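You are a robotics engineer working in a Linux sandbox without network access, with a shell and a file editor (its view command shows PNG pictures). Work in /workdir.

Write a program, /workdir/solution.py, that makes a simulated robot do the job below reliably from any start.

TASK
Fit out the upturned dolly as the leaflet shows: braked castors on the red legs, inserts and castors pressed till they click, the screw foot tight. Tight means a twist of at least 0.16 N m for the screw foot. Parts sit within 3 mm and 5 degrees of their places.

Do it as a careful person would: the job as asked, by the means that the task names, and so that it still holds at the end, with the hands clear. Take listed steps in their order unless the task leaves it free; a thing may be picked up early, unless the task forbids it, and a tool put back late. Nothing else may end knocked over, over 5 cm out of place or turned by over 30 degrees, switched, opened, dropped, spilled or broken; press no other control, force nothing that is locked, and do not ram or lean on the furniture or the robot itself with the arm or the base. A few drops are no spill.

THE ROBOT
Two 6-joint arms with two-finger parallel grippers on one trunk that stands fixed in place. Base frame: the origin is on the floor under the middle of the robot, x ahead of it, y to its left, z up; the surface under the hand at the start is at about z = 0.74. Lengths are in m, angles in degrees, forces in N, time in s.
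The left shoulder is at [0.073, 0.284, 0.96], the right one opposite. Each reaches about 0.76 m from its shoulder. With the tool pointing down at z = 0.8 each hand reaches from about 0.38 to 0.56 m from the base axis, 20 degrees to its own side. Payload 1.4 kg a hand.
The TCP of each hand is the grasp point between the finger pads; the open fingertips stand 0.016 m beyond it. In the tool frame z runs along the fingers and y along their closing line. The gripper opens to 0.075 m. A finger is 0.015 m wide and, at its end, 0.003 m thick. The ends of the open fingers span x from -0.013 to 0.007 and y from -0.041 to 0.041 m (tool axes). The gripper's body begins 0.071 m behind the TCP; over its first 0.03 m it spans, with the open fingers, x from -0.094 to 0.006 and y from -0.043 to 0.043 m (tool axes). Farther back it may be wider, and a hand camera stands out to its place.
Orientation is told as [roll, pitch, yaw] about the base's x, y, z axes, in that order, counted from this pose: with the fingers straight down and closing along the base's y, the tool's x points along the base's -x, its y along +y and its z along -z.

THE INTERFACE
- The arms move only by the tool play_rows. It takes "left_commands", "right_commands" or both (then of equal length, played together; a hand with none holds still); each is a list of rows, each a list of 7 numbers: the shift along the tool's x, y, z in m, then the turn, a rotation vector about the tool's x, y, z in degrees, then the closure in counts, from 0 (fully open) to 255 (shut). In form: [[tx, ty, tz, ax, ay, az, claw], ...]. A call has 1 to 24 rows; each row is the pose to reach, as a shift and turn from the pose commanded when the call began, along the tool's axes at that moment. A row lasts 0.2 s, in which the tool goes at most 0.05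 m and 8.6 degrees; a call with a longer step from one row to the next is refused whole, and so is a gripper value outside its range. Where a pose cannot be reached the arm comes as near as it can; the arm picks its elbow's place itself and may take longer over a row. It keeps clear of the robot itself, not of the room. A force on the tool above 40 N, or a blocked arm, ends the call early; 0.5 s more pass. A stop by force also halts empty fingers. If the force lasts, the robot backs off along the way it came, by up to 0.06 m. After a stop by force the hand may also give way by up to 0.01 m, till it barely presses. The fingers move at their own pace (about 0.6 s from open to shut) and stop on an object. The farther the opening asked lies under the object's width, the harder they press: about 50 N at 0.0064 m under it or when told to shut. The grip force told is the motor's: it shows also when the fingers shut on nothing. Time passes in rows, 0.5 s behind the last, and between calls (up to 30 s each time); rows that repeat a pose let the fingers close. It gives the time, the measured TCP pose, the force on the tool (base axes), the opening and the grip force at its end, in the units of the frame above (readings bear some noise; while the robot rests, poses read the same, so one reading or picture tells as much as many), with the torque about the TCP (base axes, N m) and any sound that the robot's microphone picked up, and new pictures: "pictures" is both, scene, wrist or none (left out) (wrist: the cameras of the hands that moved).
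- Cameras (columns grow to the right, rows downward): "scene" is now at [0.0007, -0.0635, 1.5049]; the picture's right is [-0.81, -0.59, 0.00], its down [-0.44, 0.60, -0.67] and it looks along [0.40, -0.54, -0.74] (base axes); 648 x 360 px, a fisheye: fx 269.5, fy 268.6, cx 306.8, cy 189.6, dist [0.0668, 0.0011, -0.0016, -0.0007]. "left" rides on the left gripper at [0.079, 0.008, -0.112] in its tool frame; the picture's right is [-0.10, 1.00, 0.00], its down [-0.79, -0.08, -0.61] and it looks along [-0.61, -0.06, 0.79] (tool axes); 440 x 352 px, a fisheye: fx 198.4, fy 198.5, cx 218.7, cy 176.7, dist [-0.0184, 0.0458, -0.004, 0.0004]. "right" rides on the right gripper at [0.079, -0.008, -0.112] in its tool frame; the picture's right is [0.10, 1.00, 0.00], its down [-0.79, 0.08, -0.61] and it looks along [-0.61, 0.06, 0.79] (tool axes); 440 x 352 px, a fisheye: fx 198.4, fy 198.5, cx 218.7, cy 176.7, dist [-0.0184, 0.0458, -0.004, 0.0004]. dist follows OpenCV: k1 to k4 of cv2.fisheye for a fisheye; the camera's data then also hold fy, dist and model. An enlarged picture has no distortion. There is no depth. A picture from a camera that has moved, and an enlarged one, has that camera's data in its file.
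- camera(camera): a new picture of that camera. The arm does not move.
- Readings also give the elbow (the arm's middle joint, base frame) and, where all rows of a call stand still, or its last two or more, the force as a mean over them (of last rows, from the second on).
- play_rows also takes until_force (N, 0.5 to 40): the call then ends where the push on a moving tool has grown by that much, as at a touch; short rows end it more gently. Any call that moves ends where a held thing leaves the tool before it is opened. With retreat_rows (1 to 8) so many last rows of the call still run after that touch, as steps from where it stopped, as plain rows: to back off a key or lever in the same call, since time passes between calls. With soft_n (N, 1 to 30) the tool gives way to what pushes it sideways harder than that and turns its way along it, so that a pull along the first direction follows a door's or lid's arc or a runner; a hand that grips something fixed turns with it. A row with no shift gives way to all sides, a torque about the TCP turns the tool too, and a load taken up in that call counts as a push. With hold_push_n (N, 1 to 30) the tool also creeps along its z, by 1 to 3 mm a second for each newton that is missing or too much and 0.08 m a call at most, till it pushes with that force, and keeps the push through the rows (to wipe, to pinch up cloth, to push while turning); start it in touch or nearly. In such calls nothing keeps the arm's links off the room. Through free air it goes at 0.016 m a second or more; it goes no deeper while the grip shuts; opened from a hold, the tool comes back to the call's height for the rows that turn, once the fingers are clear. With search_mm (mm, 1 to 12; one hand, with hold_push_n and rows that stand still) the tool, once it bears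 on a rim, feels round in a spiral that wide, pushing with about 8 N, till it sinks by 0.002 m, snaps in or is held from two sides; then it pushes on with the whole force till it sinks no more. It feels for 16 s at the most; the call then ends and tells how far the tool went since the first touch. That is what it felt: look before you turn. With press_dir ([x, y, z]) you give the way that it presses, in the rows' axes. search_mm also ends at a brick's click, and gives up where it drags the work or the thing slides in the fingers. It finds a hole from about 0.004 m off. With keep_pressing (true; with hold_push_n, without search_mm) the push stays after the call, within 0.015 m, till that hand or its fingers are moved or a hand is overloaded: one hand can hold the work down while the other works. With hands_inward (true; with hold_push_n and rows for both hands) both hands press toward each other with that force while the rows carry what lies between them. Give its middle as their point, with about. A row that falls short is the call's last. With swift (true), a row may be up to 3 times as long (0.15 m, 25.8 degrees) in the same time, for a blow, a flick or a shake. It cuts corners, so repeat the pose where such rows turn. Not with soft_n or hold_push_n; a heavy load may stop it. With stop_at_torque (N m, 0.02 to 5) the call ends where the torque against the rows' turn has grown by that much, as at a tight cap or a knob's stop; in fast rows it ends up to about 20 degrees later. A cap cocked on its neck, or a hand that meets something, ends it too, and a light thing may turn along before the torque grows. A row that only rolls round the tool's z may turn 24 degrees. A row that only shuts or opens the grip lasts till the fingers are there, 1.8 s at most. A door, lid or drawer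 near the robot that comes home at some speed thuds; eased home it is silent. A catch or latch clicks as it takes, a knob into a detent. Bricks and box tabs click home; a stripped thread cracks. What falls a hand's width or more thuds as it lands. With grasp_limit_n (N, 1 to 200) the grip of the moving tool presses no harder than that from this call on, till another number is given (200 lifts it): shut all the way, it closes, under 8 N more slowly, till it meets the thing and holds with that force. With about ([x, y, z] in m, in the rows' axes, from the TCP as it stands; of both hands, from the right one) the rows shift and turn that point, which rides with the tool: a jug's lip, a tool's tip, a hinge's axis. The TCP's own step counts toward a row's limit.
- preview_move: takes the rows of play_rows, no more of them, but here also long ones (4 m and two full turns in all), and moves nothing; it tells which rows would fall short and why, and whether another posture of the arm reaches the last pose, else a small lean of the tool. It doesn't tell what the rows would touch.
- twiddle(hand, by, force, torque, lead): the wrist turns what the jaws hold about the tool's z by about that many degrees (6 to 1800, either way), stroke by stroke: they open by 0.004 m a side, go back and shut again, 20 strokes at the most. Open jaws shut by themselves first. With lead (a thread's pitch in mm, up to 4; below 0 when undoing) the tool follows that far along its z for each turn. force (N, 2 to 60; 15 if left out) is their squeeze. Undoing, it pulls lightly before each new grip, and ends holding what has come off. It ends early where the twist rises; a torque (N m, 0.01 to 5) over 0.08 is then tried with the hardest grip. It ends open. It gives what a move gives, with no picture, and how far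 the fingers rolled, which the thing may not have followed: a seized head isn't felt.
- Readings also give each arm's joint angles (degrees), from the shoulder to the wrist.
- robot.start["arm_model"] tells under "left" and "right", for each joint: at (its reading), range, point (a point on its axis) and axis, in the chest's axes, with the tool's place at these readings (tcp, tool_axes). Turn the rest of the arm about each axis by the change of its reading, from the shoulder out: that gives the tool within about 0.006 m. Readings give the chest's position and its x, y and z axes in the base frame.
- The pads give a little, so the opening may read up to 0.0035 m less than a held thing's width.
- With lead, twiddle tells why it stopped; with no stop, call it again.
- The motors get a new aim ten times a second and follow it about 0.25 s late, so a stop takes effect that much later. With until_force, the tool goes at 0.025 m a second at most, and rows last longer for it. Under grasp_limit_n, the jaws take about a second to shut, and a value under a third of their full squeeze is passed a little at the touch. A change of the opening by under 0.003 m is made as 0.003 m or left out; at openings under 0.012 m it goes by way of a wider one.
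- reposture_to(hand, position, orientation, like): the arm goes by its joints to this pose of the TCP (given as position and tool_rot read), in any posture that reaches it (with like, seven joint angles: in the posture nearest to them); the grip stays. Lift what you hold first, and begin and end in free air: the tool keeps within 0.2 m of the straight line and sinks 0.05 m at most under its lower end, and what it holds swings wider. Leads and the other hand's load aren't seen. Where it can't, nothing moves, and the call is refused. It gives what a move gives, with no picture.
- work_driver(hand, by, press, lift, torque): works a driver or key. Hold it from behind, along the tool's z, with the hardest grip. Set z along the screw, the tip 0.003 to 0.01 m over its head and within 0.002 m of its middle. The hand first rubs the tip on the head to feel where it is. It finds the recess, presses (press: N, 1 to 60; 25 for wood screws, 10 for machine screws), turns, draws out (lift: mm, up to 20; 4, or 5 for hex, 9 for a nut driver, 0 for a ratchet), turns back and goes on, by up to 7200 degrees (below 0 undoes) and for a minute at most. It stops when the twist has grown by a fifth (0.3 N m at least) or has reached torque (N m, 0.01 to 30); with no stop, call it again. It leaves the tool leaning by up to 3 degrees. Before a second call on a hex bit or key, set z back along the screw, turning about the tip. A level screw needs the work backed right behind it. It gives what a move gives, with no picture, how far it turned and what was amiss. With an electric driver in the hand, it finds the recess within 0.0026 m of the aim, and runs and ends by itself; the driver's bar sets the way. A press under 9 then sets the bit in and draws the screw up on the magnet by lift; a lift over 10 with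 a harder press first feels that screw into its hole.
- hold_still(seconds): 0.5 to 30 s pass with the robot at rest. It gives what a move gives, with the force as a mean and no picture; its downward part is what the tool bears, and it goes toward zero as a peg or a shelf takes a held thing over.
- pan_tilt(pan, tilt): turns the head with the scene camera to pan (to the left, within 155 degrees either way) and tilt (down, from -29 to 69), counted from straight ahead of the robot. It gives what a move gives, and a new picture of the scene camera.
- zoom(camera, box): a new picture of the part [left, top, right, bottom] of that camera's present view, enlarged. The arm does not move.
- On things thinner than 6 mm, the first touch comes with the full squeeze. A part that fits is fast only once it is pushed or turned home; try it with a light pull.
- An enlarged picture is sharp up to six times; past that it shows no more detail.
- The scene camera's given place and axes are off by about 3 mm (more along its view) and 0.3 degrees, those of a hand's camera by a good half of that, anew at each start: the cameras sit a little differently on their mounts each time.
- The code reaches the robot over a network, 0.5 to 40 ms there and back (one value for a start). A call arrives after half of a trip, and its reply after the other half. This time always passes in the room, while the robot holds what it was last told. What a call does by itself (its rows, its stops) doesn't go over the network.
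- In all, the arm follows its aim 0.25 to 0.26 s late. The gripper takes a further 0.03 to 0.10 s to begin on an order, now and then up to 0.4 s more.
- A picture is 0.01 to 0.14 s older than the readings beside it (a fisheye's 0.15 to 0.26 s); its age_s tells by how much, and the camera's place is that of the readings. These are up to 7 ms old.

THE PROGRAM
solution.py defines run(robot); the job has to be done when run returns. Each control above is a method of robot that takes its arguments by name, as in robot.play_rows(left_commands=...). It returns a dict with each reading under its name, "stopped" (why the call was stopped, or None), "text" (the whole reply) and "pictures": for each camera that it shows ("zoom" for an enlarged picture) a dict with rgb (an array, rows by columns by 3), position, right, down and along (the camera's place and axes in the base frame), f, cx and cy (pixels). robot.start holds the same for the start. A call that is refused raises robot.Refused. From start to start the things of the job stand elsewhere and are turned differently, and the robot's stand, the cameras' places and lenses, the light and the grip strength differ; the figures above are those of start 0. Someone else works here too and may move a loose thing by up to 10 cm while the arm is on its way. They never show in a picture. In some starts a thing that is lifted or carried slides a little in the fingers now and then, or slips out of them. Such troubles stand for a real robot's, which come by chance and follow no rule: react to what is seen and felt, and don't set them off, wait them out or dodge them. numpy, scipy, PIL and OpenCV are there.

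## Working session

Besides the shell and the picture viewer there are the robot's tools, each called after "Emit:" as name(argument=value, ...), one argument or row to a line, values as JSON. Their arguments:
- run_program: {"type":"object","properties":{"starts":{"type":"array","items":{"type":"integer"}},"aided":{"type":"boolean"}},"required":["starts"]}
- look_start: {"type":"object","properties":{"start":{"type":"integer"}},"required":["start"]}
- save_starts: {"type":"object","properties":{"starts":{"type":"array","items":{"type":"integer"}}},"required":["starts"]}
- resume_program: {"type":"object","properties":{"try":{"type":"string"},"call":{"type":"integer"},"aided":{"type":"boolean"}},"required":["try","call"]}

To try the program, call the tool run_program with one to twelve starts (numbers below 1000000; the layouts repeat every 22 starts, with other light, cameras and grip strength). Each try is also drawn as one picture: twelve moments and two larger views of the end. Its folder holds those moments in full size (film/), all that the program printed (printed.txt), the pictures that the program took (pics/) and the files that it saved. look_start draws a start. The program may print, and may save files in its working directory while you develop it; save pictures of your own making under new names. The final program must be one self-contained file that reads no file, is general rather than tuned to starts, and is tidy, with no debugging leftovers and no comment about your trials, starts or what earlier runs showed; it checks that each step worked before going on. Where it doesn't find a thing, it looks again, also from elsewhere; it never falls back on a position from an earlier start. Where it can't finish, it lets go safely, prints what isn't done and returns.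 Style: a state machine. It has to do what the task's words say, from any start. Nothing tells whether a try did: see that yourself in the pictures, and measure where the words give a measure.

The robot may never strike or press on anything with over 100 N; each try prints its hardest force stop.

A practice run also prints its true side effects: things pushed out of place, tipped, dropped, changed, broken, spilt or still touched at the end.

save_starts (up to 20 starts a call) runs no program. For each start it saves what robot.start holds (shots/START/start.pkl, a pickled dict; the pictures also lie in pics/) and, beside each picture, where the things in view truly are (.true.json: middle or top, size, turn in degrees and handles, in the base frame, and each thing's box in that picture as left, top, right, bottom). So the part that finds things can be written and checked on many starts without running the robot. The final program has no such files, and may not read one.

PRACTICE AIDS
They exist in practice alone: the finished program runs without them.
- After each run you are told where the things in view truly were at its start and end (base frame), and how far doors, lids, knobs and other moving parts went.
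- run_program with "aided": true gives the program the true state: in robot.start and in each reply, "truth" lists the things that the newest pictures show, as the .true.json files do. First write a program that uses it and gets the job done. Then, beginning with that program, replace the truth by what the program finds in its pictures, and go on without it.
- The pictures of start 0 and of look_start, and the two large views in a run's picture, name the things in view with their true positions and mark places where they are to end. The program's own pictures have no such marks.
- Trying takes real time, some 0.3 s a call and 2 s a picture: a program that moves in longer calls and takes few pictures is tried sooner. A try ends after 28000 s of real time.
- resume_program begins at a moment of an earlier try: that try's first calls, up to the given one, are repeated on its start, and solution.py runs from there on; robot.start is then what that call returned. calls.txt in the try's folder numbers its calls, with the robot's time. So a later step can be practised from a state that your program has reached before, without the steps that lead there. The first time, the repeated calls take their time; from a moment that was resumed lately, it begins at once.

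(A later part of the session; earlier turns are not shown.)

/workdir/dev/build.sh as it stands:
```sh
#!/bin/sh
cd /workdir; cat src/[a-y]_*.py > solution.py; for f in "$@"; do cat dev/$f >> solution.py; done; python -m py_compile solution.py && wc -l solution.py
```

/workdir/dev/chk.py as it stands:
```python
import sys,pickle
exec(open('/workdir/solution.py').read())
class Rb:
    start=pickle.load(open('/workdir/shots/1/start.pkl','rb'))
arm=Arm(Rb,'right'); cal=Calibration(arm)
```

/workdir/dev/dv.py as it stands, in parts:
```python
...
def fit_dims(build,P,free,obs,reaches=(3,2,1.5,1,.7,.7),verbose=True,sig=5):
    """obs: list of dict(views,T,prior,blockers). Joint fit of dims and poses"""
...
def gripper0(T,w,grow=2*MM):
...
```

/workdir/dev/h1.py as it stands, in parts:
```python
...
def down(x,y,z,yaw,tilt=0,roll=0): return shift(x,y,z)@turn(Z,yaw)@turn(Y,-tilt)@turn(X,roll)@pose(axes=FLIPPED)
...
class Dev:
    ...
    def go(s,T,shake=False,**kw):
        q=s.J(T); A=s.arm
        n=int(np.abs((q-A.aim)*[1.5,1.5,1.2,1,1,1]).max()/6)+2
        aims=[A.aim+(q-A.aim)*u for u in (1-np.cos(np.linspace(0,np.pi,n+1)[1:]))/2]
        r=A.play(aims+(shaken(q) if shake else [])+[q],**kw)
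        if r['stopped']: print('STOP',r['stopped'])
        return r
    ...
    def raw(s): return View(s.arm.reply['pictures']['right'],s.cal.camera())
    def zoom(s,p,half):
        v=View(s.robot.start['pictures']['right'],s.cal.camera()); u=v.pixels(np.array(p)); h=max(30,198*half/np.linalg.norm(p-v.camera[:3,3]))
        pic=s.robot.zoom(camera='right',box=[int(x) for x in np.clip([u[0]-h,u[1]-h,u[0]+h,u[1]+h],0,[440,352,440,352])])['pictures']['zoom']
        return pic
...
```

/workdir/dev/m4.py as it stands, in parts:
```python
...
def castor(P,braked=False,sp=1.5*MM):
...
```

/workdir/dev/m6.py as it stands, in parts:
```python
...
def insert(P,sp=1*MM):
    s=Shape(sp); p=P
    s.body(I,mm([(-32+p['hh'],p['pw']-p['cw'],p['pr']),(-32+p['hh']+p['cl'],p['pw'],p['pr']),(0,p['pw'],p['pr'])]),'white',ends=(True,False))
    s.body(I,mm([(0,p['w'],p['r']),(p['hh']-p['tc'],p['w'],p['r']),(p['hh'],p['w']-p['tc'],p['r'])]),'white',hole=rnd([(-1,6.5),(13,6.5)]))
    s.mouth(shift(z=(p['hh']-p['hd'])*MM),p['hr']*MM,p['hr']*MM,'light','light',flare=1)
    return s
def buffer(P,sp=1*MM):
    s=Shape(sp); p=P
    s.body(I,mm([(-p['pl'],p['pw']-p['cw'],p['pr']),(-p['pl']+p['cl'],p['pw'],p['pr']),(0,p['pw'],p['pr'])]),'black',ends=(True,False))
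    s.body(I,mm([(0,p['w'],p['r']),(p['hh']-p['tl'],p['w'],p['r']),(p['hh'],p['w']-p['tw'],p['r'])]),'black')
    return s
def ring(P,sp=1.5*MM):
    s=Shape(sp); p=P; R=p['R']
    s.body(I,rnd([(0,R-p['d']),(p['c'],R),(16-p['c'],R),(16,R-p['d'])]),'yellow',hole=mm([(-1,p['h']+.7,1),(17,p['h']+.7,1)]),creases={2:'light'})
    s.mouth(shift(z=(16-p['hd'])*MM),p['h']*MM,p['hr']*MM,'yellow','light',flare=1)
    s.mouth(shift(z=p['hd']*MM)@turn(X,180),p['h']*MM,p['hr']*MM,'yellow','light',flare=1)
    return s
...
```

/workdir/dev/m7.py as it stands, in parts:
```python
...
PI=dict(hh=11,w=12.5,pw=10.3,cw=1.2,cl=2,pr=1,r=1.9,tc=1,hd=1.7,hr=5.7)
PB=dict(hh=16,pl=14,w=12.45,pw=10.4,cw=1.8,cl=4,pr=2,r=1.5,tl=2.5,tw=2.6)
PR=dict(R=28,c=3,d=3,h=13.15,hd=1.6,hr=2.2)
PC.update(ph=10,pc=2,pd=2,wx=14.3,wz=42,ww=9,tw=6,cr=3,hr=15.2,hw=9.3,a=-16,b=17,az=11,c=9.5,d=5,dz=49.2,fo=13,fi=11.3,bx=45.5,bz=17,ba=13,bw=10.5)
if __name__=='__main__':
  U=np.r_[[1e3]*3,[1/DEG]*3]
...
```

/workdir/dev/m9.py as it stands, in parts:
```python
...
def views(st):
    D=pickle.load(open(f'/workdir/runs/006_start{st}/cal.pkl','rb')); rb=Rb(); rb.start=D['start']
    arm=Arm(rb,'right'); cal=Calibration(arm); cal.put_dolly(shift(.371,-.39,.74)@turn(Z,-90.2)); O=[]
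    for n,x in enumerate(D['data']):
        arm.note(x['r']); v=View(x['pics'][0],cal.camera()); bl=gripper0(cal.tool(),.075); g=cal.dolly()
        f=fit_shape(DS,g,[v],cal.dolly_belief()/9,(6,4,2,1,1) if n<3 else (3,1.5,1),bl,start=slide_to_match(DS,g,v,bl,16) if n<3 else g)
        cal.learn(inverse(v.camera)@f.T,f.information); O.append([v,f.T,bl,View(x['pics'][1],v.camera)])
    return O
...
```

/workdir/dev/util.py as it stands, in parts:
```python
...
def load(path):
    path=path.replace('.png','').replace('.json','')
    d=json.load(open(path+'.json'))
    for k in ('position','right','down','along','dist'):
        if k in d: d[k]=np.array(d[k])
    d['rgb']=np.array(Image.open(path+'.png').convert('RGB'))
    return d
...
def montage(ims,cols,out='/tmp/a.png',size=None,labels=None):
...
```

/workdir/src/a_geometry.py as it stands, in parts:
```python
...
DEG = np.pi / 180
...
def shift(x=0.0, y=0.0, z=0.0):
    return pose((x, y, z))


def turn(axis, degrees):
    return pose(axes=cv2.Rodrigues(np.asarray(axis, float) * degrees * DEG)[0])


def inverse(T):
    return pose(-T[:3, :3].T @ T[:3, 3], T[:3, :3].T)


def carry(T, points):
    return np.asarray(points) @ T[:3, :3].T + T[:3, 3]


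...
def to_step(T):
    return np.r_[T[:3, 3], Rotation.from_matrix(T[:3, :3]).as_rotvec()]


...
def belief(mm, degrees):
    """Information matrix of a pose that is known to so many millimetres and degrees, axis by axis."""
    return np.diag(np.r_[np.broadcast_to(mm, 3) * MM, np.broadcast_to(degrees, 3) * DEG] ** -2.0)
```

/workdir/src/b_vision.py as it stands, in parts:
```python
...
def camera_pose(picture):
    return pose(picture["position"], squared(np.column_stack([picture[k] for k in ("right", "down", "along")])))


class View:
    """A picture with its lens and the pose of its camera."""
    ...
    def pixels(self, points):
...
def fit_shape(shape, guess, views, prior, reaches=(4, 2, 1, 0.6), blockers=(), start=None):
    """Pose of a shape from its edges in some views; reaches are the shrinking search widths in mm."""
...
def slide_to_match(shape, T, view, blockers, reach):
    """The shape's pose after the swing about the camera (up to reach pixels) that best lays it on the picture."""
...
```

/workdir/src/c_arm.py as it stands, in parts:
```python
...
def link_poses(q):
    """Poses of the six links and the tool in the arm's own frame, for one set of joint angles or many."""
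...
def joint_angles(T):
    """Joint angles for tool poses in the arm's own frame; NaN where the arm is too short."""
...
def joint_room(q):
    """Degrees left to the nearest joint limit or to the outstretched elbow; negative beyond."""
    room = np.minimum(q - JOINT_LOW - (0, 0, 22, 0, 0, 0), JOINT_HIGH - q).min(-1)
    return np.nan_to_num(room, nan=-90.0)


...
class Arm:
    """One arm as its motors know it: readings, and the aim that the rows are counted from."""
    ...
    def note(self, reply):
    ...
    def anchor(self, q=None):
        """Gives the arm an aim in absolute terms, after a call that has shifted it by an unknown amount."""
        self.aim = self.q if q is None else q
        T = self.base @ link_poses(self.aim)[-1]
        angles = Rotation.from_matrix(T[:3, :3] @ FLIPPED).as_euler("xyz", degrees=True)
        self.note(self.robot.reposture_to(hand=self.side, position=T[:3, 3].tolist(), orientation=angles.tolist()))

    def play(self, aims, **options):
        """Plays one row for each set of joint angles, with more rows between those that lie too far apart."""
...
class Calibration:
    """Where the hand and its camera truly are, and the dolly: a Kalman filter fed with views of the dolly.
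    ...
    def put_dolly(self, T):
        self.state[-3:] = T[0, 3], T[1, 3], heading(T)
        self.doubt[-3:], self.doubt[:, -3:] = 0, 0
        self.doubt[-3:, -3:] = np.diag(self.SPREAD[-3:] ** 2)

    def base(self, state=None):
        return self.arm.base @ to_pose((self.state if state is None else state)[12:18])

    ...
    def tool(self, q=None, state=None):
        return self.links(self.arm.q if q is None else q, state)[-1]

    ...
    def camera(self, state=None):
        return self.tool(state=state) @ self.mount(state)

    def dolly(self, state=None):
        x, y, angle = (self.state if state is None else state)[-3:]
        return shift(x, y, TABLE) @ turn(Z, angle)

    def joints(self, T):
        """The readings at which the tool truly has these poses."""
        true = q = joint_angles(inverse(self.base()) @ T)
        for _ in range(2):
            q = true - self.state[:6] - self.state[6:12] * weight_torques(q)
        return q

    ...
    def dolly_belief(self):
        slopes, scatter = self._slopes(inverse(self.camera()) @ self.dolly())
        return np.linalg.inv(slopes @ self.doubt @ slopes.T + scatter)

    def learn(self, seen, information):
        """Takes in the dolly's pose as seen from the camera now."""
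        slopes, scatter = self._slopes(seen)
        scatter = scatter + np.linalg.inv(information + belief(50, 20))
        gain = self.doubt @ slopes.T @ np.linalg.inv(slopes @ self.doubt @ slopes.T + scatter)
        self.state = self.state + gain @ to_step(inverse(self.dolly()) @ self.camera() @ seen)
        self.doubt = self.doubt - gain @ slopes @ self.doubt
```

```bash
cd /workdir/dev; cat > m8.py <<'E'
from m7 import *
U=np.r_[[1e3]*3,[1/DEG]*3]
PD={**m1.P0,'r':3.5}
class Rb: pass
def calib(st,DS,N=36,seed=None):
    D=pickle.load(open(f'/workdir/runs/006_start{st}/cal.pkl','rb')); rb=Rb(); rb.start=D['start']
    arm=Arm(rb,'right'); cal=Calibration(arm); cal.put_dolly(shift(.371,-.39,.74)@turn(Z,-90.2)); O=[];E=[]
    for n,i in enumerate(np.random.default_rng(0).permutation(36)[:N]):
        x=D['data'][i]
        arm.note(x['r']); v=View(x['pics'][1],cal.camera()); bl=gripper0(cal.tool(),.075); g=cal.dolly()
        f=fit_shape(DS,g,[v],cal.dolly_belief()/9,(6,4,2,1,.6) if n<3 else (3,1.5,1,.6),bl,start=slide_to_match(DS,g,v,bl,20) if n<3 else g)
        E.append(to_step(inverse(cal.tool())@f.T@inverse(g)@cal.tool())*U)
        cal.learn(inverse(v.camera)@f.T,f.information); O.append(dict(views=[v],T=f.T,prior=belief(5,2),blockers=bl,q=arm.q,info=f.information))
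    print(st,'rms',np.sqrt(np.mean(np.array(E[8:])**2,0)).round(2),cal.state[:12].round(2),(cal.state[12:18]*U).round(2),(cal.state[18:24]*U).round(2),cal.state[24:])
    return arm,cal,O
if __name__=='__main__':
  DS=m1.dolly(PD); O=[]
  for st in(3,8,1): arm,cal,o=calib(st,DS); O+=o[::2]
  M={'insert':(insert(PI),shift(.2945,-.6262,.761)@turn(Z,-125)),'buffer':(buffer(PB),shift(.301,-.751,.7525)@turn(Z,83)@turn(Y,-90)@shift(z=-.001)),'ring':(ring(PR),shift(.317,.023,.74)@turn(Z,-82.6)),'castor':(castor(PC),shift(.2971,-.1205,.77)@turn(Z,-87.2))}
  for x in V:
    if x['name'] not in M: continue
    arm.q=joint_angles(inverse(arm.base)@camera_pose(x['raw'])@inverse(arm.mount)); tool=cal.tool()
    s,T=M[x['name']]; bl=gripper0(tool,.075)
    v=View(x['zoom'],cal.camera()); f=fit_shape(s,T,[v],belief(4,.3),(3,2,1,.7),bl,start=slide_to_match(s,T,v,bl,30))
    print(x['name'],arm.q.round(),((f.T[:3,3]-T[:3,3])*1e3).round(1))
  fit_dims(m1.dolly,PD,'L ly H cx cw ch cz br bh bi S r wi lS lr'.split(),O,(1,.7,.6))
E
python m8.py
```

```text
3 rms [0.54 0.54 0.31 0.1  0.13 0.11] [-0.1  -0.39 -0.12 -0.78  0.02  1.71  0.05  0.05  0.13  0.84  1.53  0.8 ] [ 0.01 -0.01  0.72  0.   -0.42 -0.  ] [ 0.96  1.81 -2.19  0.16  0.08  0.05] [  0.3704  -0.3894 -90.1517]
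8 rms [0.53 0.58 0.34 0.09 0.12 0.12] [ 0.04 -0.57  0.18 -1.27  0.66  2.41  0.05  0.06  0.09  0.72  0.92  0.8 ] [-0.02 -0.01 -1.17  0.1  -0.41  0.  ] [ 0.53 -0.14 -0.61  0.01  0.06  0.07] [  0.3721  -0.3893 -90.2392]
1 rms [0.61 0.62 0.38 0.11 0.14 0.15] [ 0.   -0.48  0.16 -1.11  0.26 -0.79  0.05  0.07  0.09  0.82  0.82  0.8 ] [-0.01  0.02 -1.23 -0.03 -0.52  0.  ] [ 0.36  2.04 -0.1  -0.04  0.04 -0.01] [  0.3719  -0.3911 -90.1839]
castor [ 30.  19. 106.  56.  -0.  31.] [1.2 0.8 0.3]
castor [ 41.   6. 122.  47.  19.  71.] [ 1.8 -0.2  0.1]
castor [ 37.   9. 117.  45.  -4. -21.] [ 1.1 -1.1  0.1]
castor [ 44.  15. 111.  54.  -1. -54.] [ 0.9 -0.8 -0. ]
castor [ 25.   8. 120.  53.  -0.  96.] [ 2.9 -1.2  0. ]
ring [ 52.  16. 115.  25.   0.   3.] [ 0.8 -1.6  0.5]
ring [ 57.  44.  69.  68.  -0. -42.] [ 1.8 -1.5 -0.1]
ring [51. 34. 85. 56.  7. 52.] [ 4.2 -1.8 -0. ]
insert [-49.  45.  79.  57.   0. -38.] [ 1.4 -1.4 -0.8]
insert [-53.  24. 116.  16.   3.   7.] [ 1.2 -1.8 -0. ]
insert [-56.  36.  92.  48.   9.  69.] [ 0. -3. -1.]
insert [-42.  43.  86.  55.  10. -70.] [ 1.2  0.3 -0.5]
buffer [-55.  71.  31.  78.   1. -74.] [ 0.4 -1.9 -0.2]
buffer [-64.  46.  79.  32. -10. -21.] [ 0.7 -0.6  0.2]
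buffer [-63.  66.  39.  67.   6.  38.] [ 3.  -2.  -0.7]
buffer [-68.  68.  36.  76.  -0.  83.] [ 0.8 -3.3 -0.4]
1 share 0.75 L=159.88 ly=89.98 H=64.74 cx=74.96 cw=12.39 ch=24.91 cz=12.72 br=10.51 bh=54.90 bi=4.97 S=12.42 r=3.31 wi=10.51 lS=12.46 lr=2.19
0.7 share 0.76 L=159.84 ly=89.98 H=64.64 cx=74.95 cw=12.34 ch=24.82 cz=12.78 br=10.55 bh=54.77 bi=4.97 S=12.39 r=3.20 wi=10.51 lS=12.43 lr=2.11
0.6 share 0.76 L=159.83 ly=89.98 H=64.60 cx=74.94 cw=12.32 ch=24.77 cz=12.82 br=10.56 bh=54.71 bi=4.97 S=12.37 r=3.15 wi=10.51 lS=12.42 lr=2.06
sd L=0.05 ly=0.03 H=0.07 cx=0.02 cw=0.02 ch=0.14 cz=0.09 br=0.04 bh=0.13 bi=0.07 S=0.02 r=0.08 wi=0.02 lS=0.03 lr=0.13
```

```bash
cd /workdir/dev; cat g1.py; rm -f /tmp/a.png; python - <<'E'
from dv import *
L=pickle.load(open('/workdir/runs/012_start2/p.pkl','rb'))
D=pickle.load(open(f'/workdir/runs/006_start8/cal.pkl','rb'))
g=lambda i:(255*(i/255.)**.5).astype(np.uint8)
a=g(D['data'][3]['pics'][0]['rgb'])[140:290,110:360]; b=g(D['data'][3]['pics'][1]['rgb'])[330:440,100:400]; c=g(L[0]['zoom']['rgb'])[330:440,100:400]
montage([a,b,c],1,size=1200); im=Image.open('/tmp/a.png'); w=np.array(im); Image.fromarray(np.vstack([w[:720],w[720:1160],w[1440:1880]])).resize((900,1200)).save('/tmp/a.png')
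E
```

```text
from dv import *
D=pickle.load(open('/workdir/runs/010_start1/grip.pkl','rb'))
ims=[]
for k in (0,1,2):
    o=D['out'][k]; v=View(o['scene']); T=pose(o['p'],o['R'])
    a=np.arange(-0.11,0.11,0.0004); b=np.arange(-0.17,0.04,0.0004); A,B=np.meshgrid(a,b)
    e=carry(inverse(T),v.camera[:3,3])
    P=np.stack([A,0*A+0.0375*np.sign(e[1]),B],-1) if k==2 else np.stack([0*A-0.02,A,B],-1)
    im=v.sample(v.pixels(carry(T,P)),0.5); im=(255*(im/255)**.5).astype(np.uint8)
    for i,x in enumerate(a):
        if round(x*1e4+1e-6)%200 in (0,): im[::6,i]=(255,255,0); cv2.putText(im,str(round(x*1000)),(i-10,12),0,.35,(255,0,0))
    for i,x in enumerate(b):
        if round(x*1e4)%200==0: im[i,::6]=(255,255,0); cv2.putText(im,str(round(x*1000)),(0,i),0,.35,(255,0,0))
    ims.append(im); print(e)
montage(ims,3)
```

View /tmp/a.png

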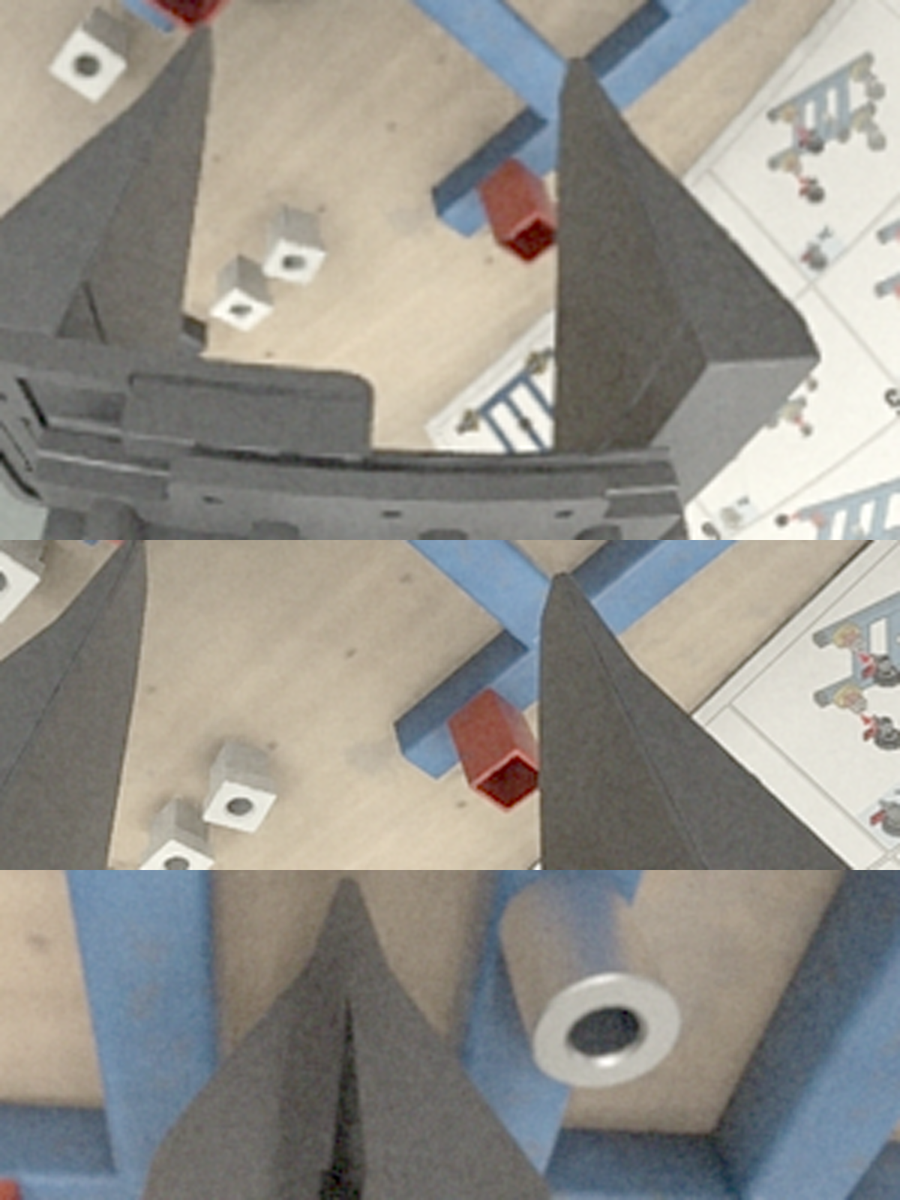

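```bash
cd /workdir; cat > dev/t10.py <<'E'

def box_of(view,pts):
    u=view.pixels(np.array(pts)); c=(u.min(0)+u.max(0))/2; h=min((u.max(0)-u.min(0)).max()/2,view.size.min()/2)
    c=np.clip(c,h,view.size-h); return [int(x) for x in np.r_[c-h,c+h]]
def run(robot):
    out=dict(start=robot.start); D=Dev(robot); A=D.arm
    L=Arm(robot,'left'); L.anchor(); q=joint_angles(inverse(L.base)@down(.3,.38,.97,0)); L.play(np.linspace(L.aim,q,16)[1:])
    out['fingers']=robot.zoom(camera='right',box=[125,105,315,295])['pictures']['zoom']
    A.play(np.linspace(A.aim,[-105,0,100,70,0,0],20)[1:])
    r=robot.pan_tilt(pan=-42,tilt=58); v=View(r['pictures']['scene']); out['scene']=[r['pictures']['scene']]
    for y in (-.68,-.38,-.06):
        out['scene'].append(robot.zoom(camera='scene',box=box_of(v,[(.42+.28*np.cos(a),y+.22*np.sin(a),.76) for a in np.arange(12)*np.pi/6]))['pictures']['zoom'])
    out['cal']=[]
    for a in ((.27,-.58,.93,-110),(.34,-.56,.90,-10,15),(.48,-.42,.90,0,20),(.43,-.30,.9,70,0,10),(.30,-.2,.92,125),(.30,-.25,.90,-50,0,-10),(.33,-.40,.91,0,0,0)):
        r=D.go(down(*a),pictures='wrist'); v=D.raw()
        b=box_of(v,carry(D.cal.dolly(),[(x,y,.03) for x in(-.16,.16) for y in(-.1,.1)]))
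        out['cal'].append(dict(r=r,zoom=robot.zoom(camera='right',box=[110,10,330,230])['pictures']['zoom']))
    out['fingers2']=robot.zoom(camera='right',box=[125,105,315,295])['pictures']['zoom']
    pickle.dump(out,open('s.pkl','wb'))
    if abs(robot.start['right_position'][1]+.5396)<1e-4:
        T0=A.base@link_poses(A.aim)[-1]
        for yaw in (0,-90,90):
          for y in (-.6,-.5,-.42,-.3,-.15,0):
            for z in (.76,.83,.9):
                P=[down(.32-.01*k,y,z,yaw) for k in range(22)]; ok=[joint_room(joint_angles(inverse(A.base)@T))>0 for T in P]
                if not ok[0]: continue
                rows=[[*map(float,s[:3]),*map(float,s[3:]/DEG),0] for s in (to_step(inverse(T0)@T) for T in P)]
                try: t=robot.preview_move(right_commands=rows)['text']
                except Exception as e: t=str(e)
                if 'body' in t: print(yaw,y,z,sum(ok),t[t.index('('):][:50],file=open('probe.txt','a'))
E
dev/build.sh h1.py t10.py; cd dev; python - <<'E'
exec(open('chk.py').read())
for a in ((.27,-.58,.93,-110),(.34,-.56,.90,-10,15),(.48,-.42,.90,0,20),(.43,-.30,.9,70,0,10),(.30,-.2,.92,125),(.30,-.25,.90,-50,0,-10),(.33,-.40,.91,0,0,0)): q=cal.joints(down(*a)); print(q.round(),joint_room(q).round())
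L=Arm(Rb,'left'); print(L.q,joint_angles(inverse(L.base)@down(.3,.38,.97,0)), (arm.base@link_poses([-105,0,100,70,0,0])[-1])[:3,3])
E
```

```text
679 solution.py
[-59.  23.  87.  69.   0.  51.] 19.0
[-43.  22.  95.  50.  -8. -32.] 38.0
[-17.  29.  85.  46.  -6. -16.] 42.0
[  4.  36.  75.  77.  -4. -66.] 11.0
[ 32.  -2. 120.  62.  -0. -93.] 25.0
[  7.  10. 113.  66.   6.  57.] 22.0
[-18.  14. 104.  61.  -0. -18.] 27.0
[  8.78   7.07 100.26  72.48  -0.58   8.48] [ 15.71   5.02 101.62  73.36  -0.    15.71] [-0.01 -0.56  1.  ]
```

```bash
cd /workdir; ls; ls src dev; wc -l src/*.py dev/*.py solution.py; cat src/a_geometry.py
```

```text
__pycache__
dev
pics
runs
shots
solution.py
src
start0
dev:
build.sh
chk.py
dv.py
e1.py
e2.py
g1.py
h1.py
k1.py
k2.py
k3.py
lib0.py
lib1.py
m1.py
m2.py
m3.py
m4.py
m5.py
m6.py
m7.py
m8.py
m9.py
t1.py
t10.py
t2.py
t3.py
t4.py
t5.py
t6.py
t7.py
t8.py
t9.py
util.py
z1.py

src:
a_geometry.py
b_vision.py
c_arm.py
    84 src/a_geometry.py
   333 src/b_vision.py
   187 src/c_arm.py
     5 dev/chk.py
    57 dev/dv.py
    18 dev/e1.py
    40 dev/e2.py
    15 dev/g1.py
    45 dev/h1.py
    13 dev/k1.py
    21 dev/k2.py
     7 dev/k3.py
    31 dev/lib0.py
    67 dev/lib1.py
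    28 dev/m1.py
    35 dev/m2.py
    33 dev/m3.py
    40 dev/m4.py
     8 dev/m5.py
    37 dev/m6.py
    18 dev/m7.py
    26 dev/m8.py
    33 dev/m9.py
    24 dev/t1.py
    30 dev/t10.py
    37 dev/t2.py
    44 dev/t3.py
    19 dev/t4.py
    17 dev/t5.py
    22 dev/t6.py
    25 dev/t7.py
    25 dev/t8.py
    17 dev/t9.py
    56 dev/util.py
    18 dev/z1.py
   679 solution.py
  2194 total
import itertools

import cv2
import numpy as np
from scipy.spatial import ConvexHull
from scipy.spatial.transform import Rotation

MM = 0.001
DEG = np.pi / 180
X, Y, Z = np.eye(3)
TABLE = 0.74


# ---------------------------------------------------------------- rigid poses (4 x 4 matrices)

def pose(position=(0, 0, 0), axes=None):
    T = np.eye(4)
    T[:3, 3] = position
    if axes is not None:
        T[:3, :3] = axes
    return T


def shift(x=0.0, y=0.0, z=0.0):
    return pose((x, y, z))


def turn(axis, degrees):
    return pose(axes=cv2.Rodrigues(np.asarray(axis, float) * degrees * DEG)[0])


def inverse(T):
    return pose(-T[:3, :3].T @ T[:3, 3], T[:3, :3].T)


def carry(T, points):
    return np.asarray(points) @ T[:3, :3].T + T[:3, 3]


def to_pose(step):
    """The pose of a six-vector: a shift, then a rotation vector in radians."""
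    return pose(step[:3], cv2.Rodrigues(np.array(step[3:], float))[0])


def to_step(T):
    return np.r_[T[:3, 3], Rotation.from_matrix(T[:3, :3]).as_rotvec()]


def adjoint(T):
    """Turns a small step in T's frame into the same motion as a step in the outer frame."""
    axes = T[:3, :3]
    return np.block([[axes, np.cross(T[:3, 3], axes.T).T], [np.zeros((3, 3)), axes]])


def apart(A, B):
    """Distance (m) and angle (degrees) between two poses."""
    step = to_step(inverse(A) @ B)
    return np.linalg.norm(step[:3]), np.linalg.norm(step[3:]) / DEG


def heading(T):
    return np.arctan2(T[1, 0], T[0, 0]) / DEG


def wrap(angle, period=360.0):
    return (angle + period / 2) % period - period / 2


def unit(v):
    return v / np.maximum(np.linalg.norm(v, axis=-1, keepdims=True), 1e-12)


def dot(a, b):
    return np.einsum("...i,...i->...", a, b)


def squared(axes):
    u, _, v = np.linalg.svd(axes)
    return u @ v


def belief(mm, degrees):
    """Information matrix of a pose that is known to so many millimetres and degrees, axis by axis."""
    return np.diag(np.r_[np.broadcast_to(mm, 3) * MM, np.broadcast_to(degrees, 3) * DEG] ** -2.0)
```

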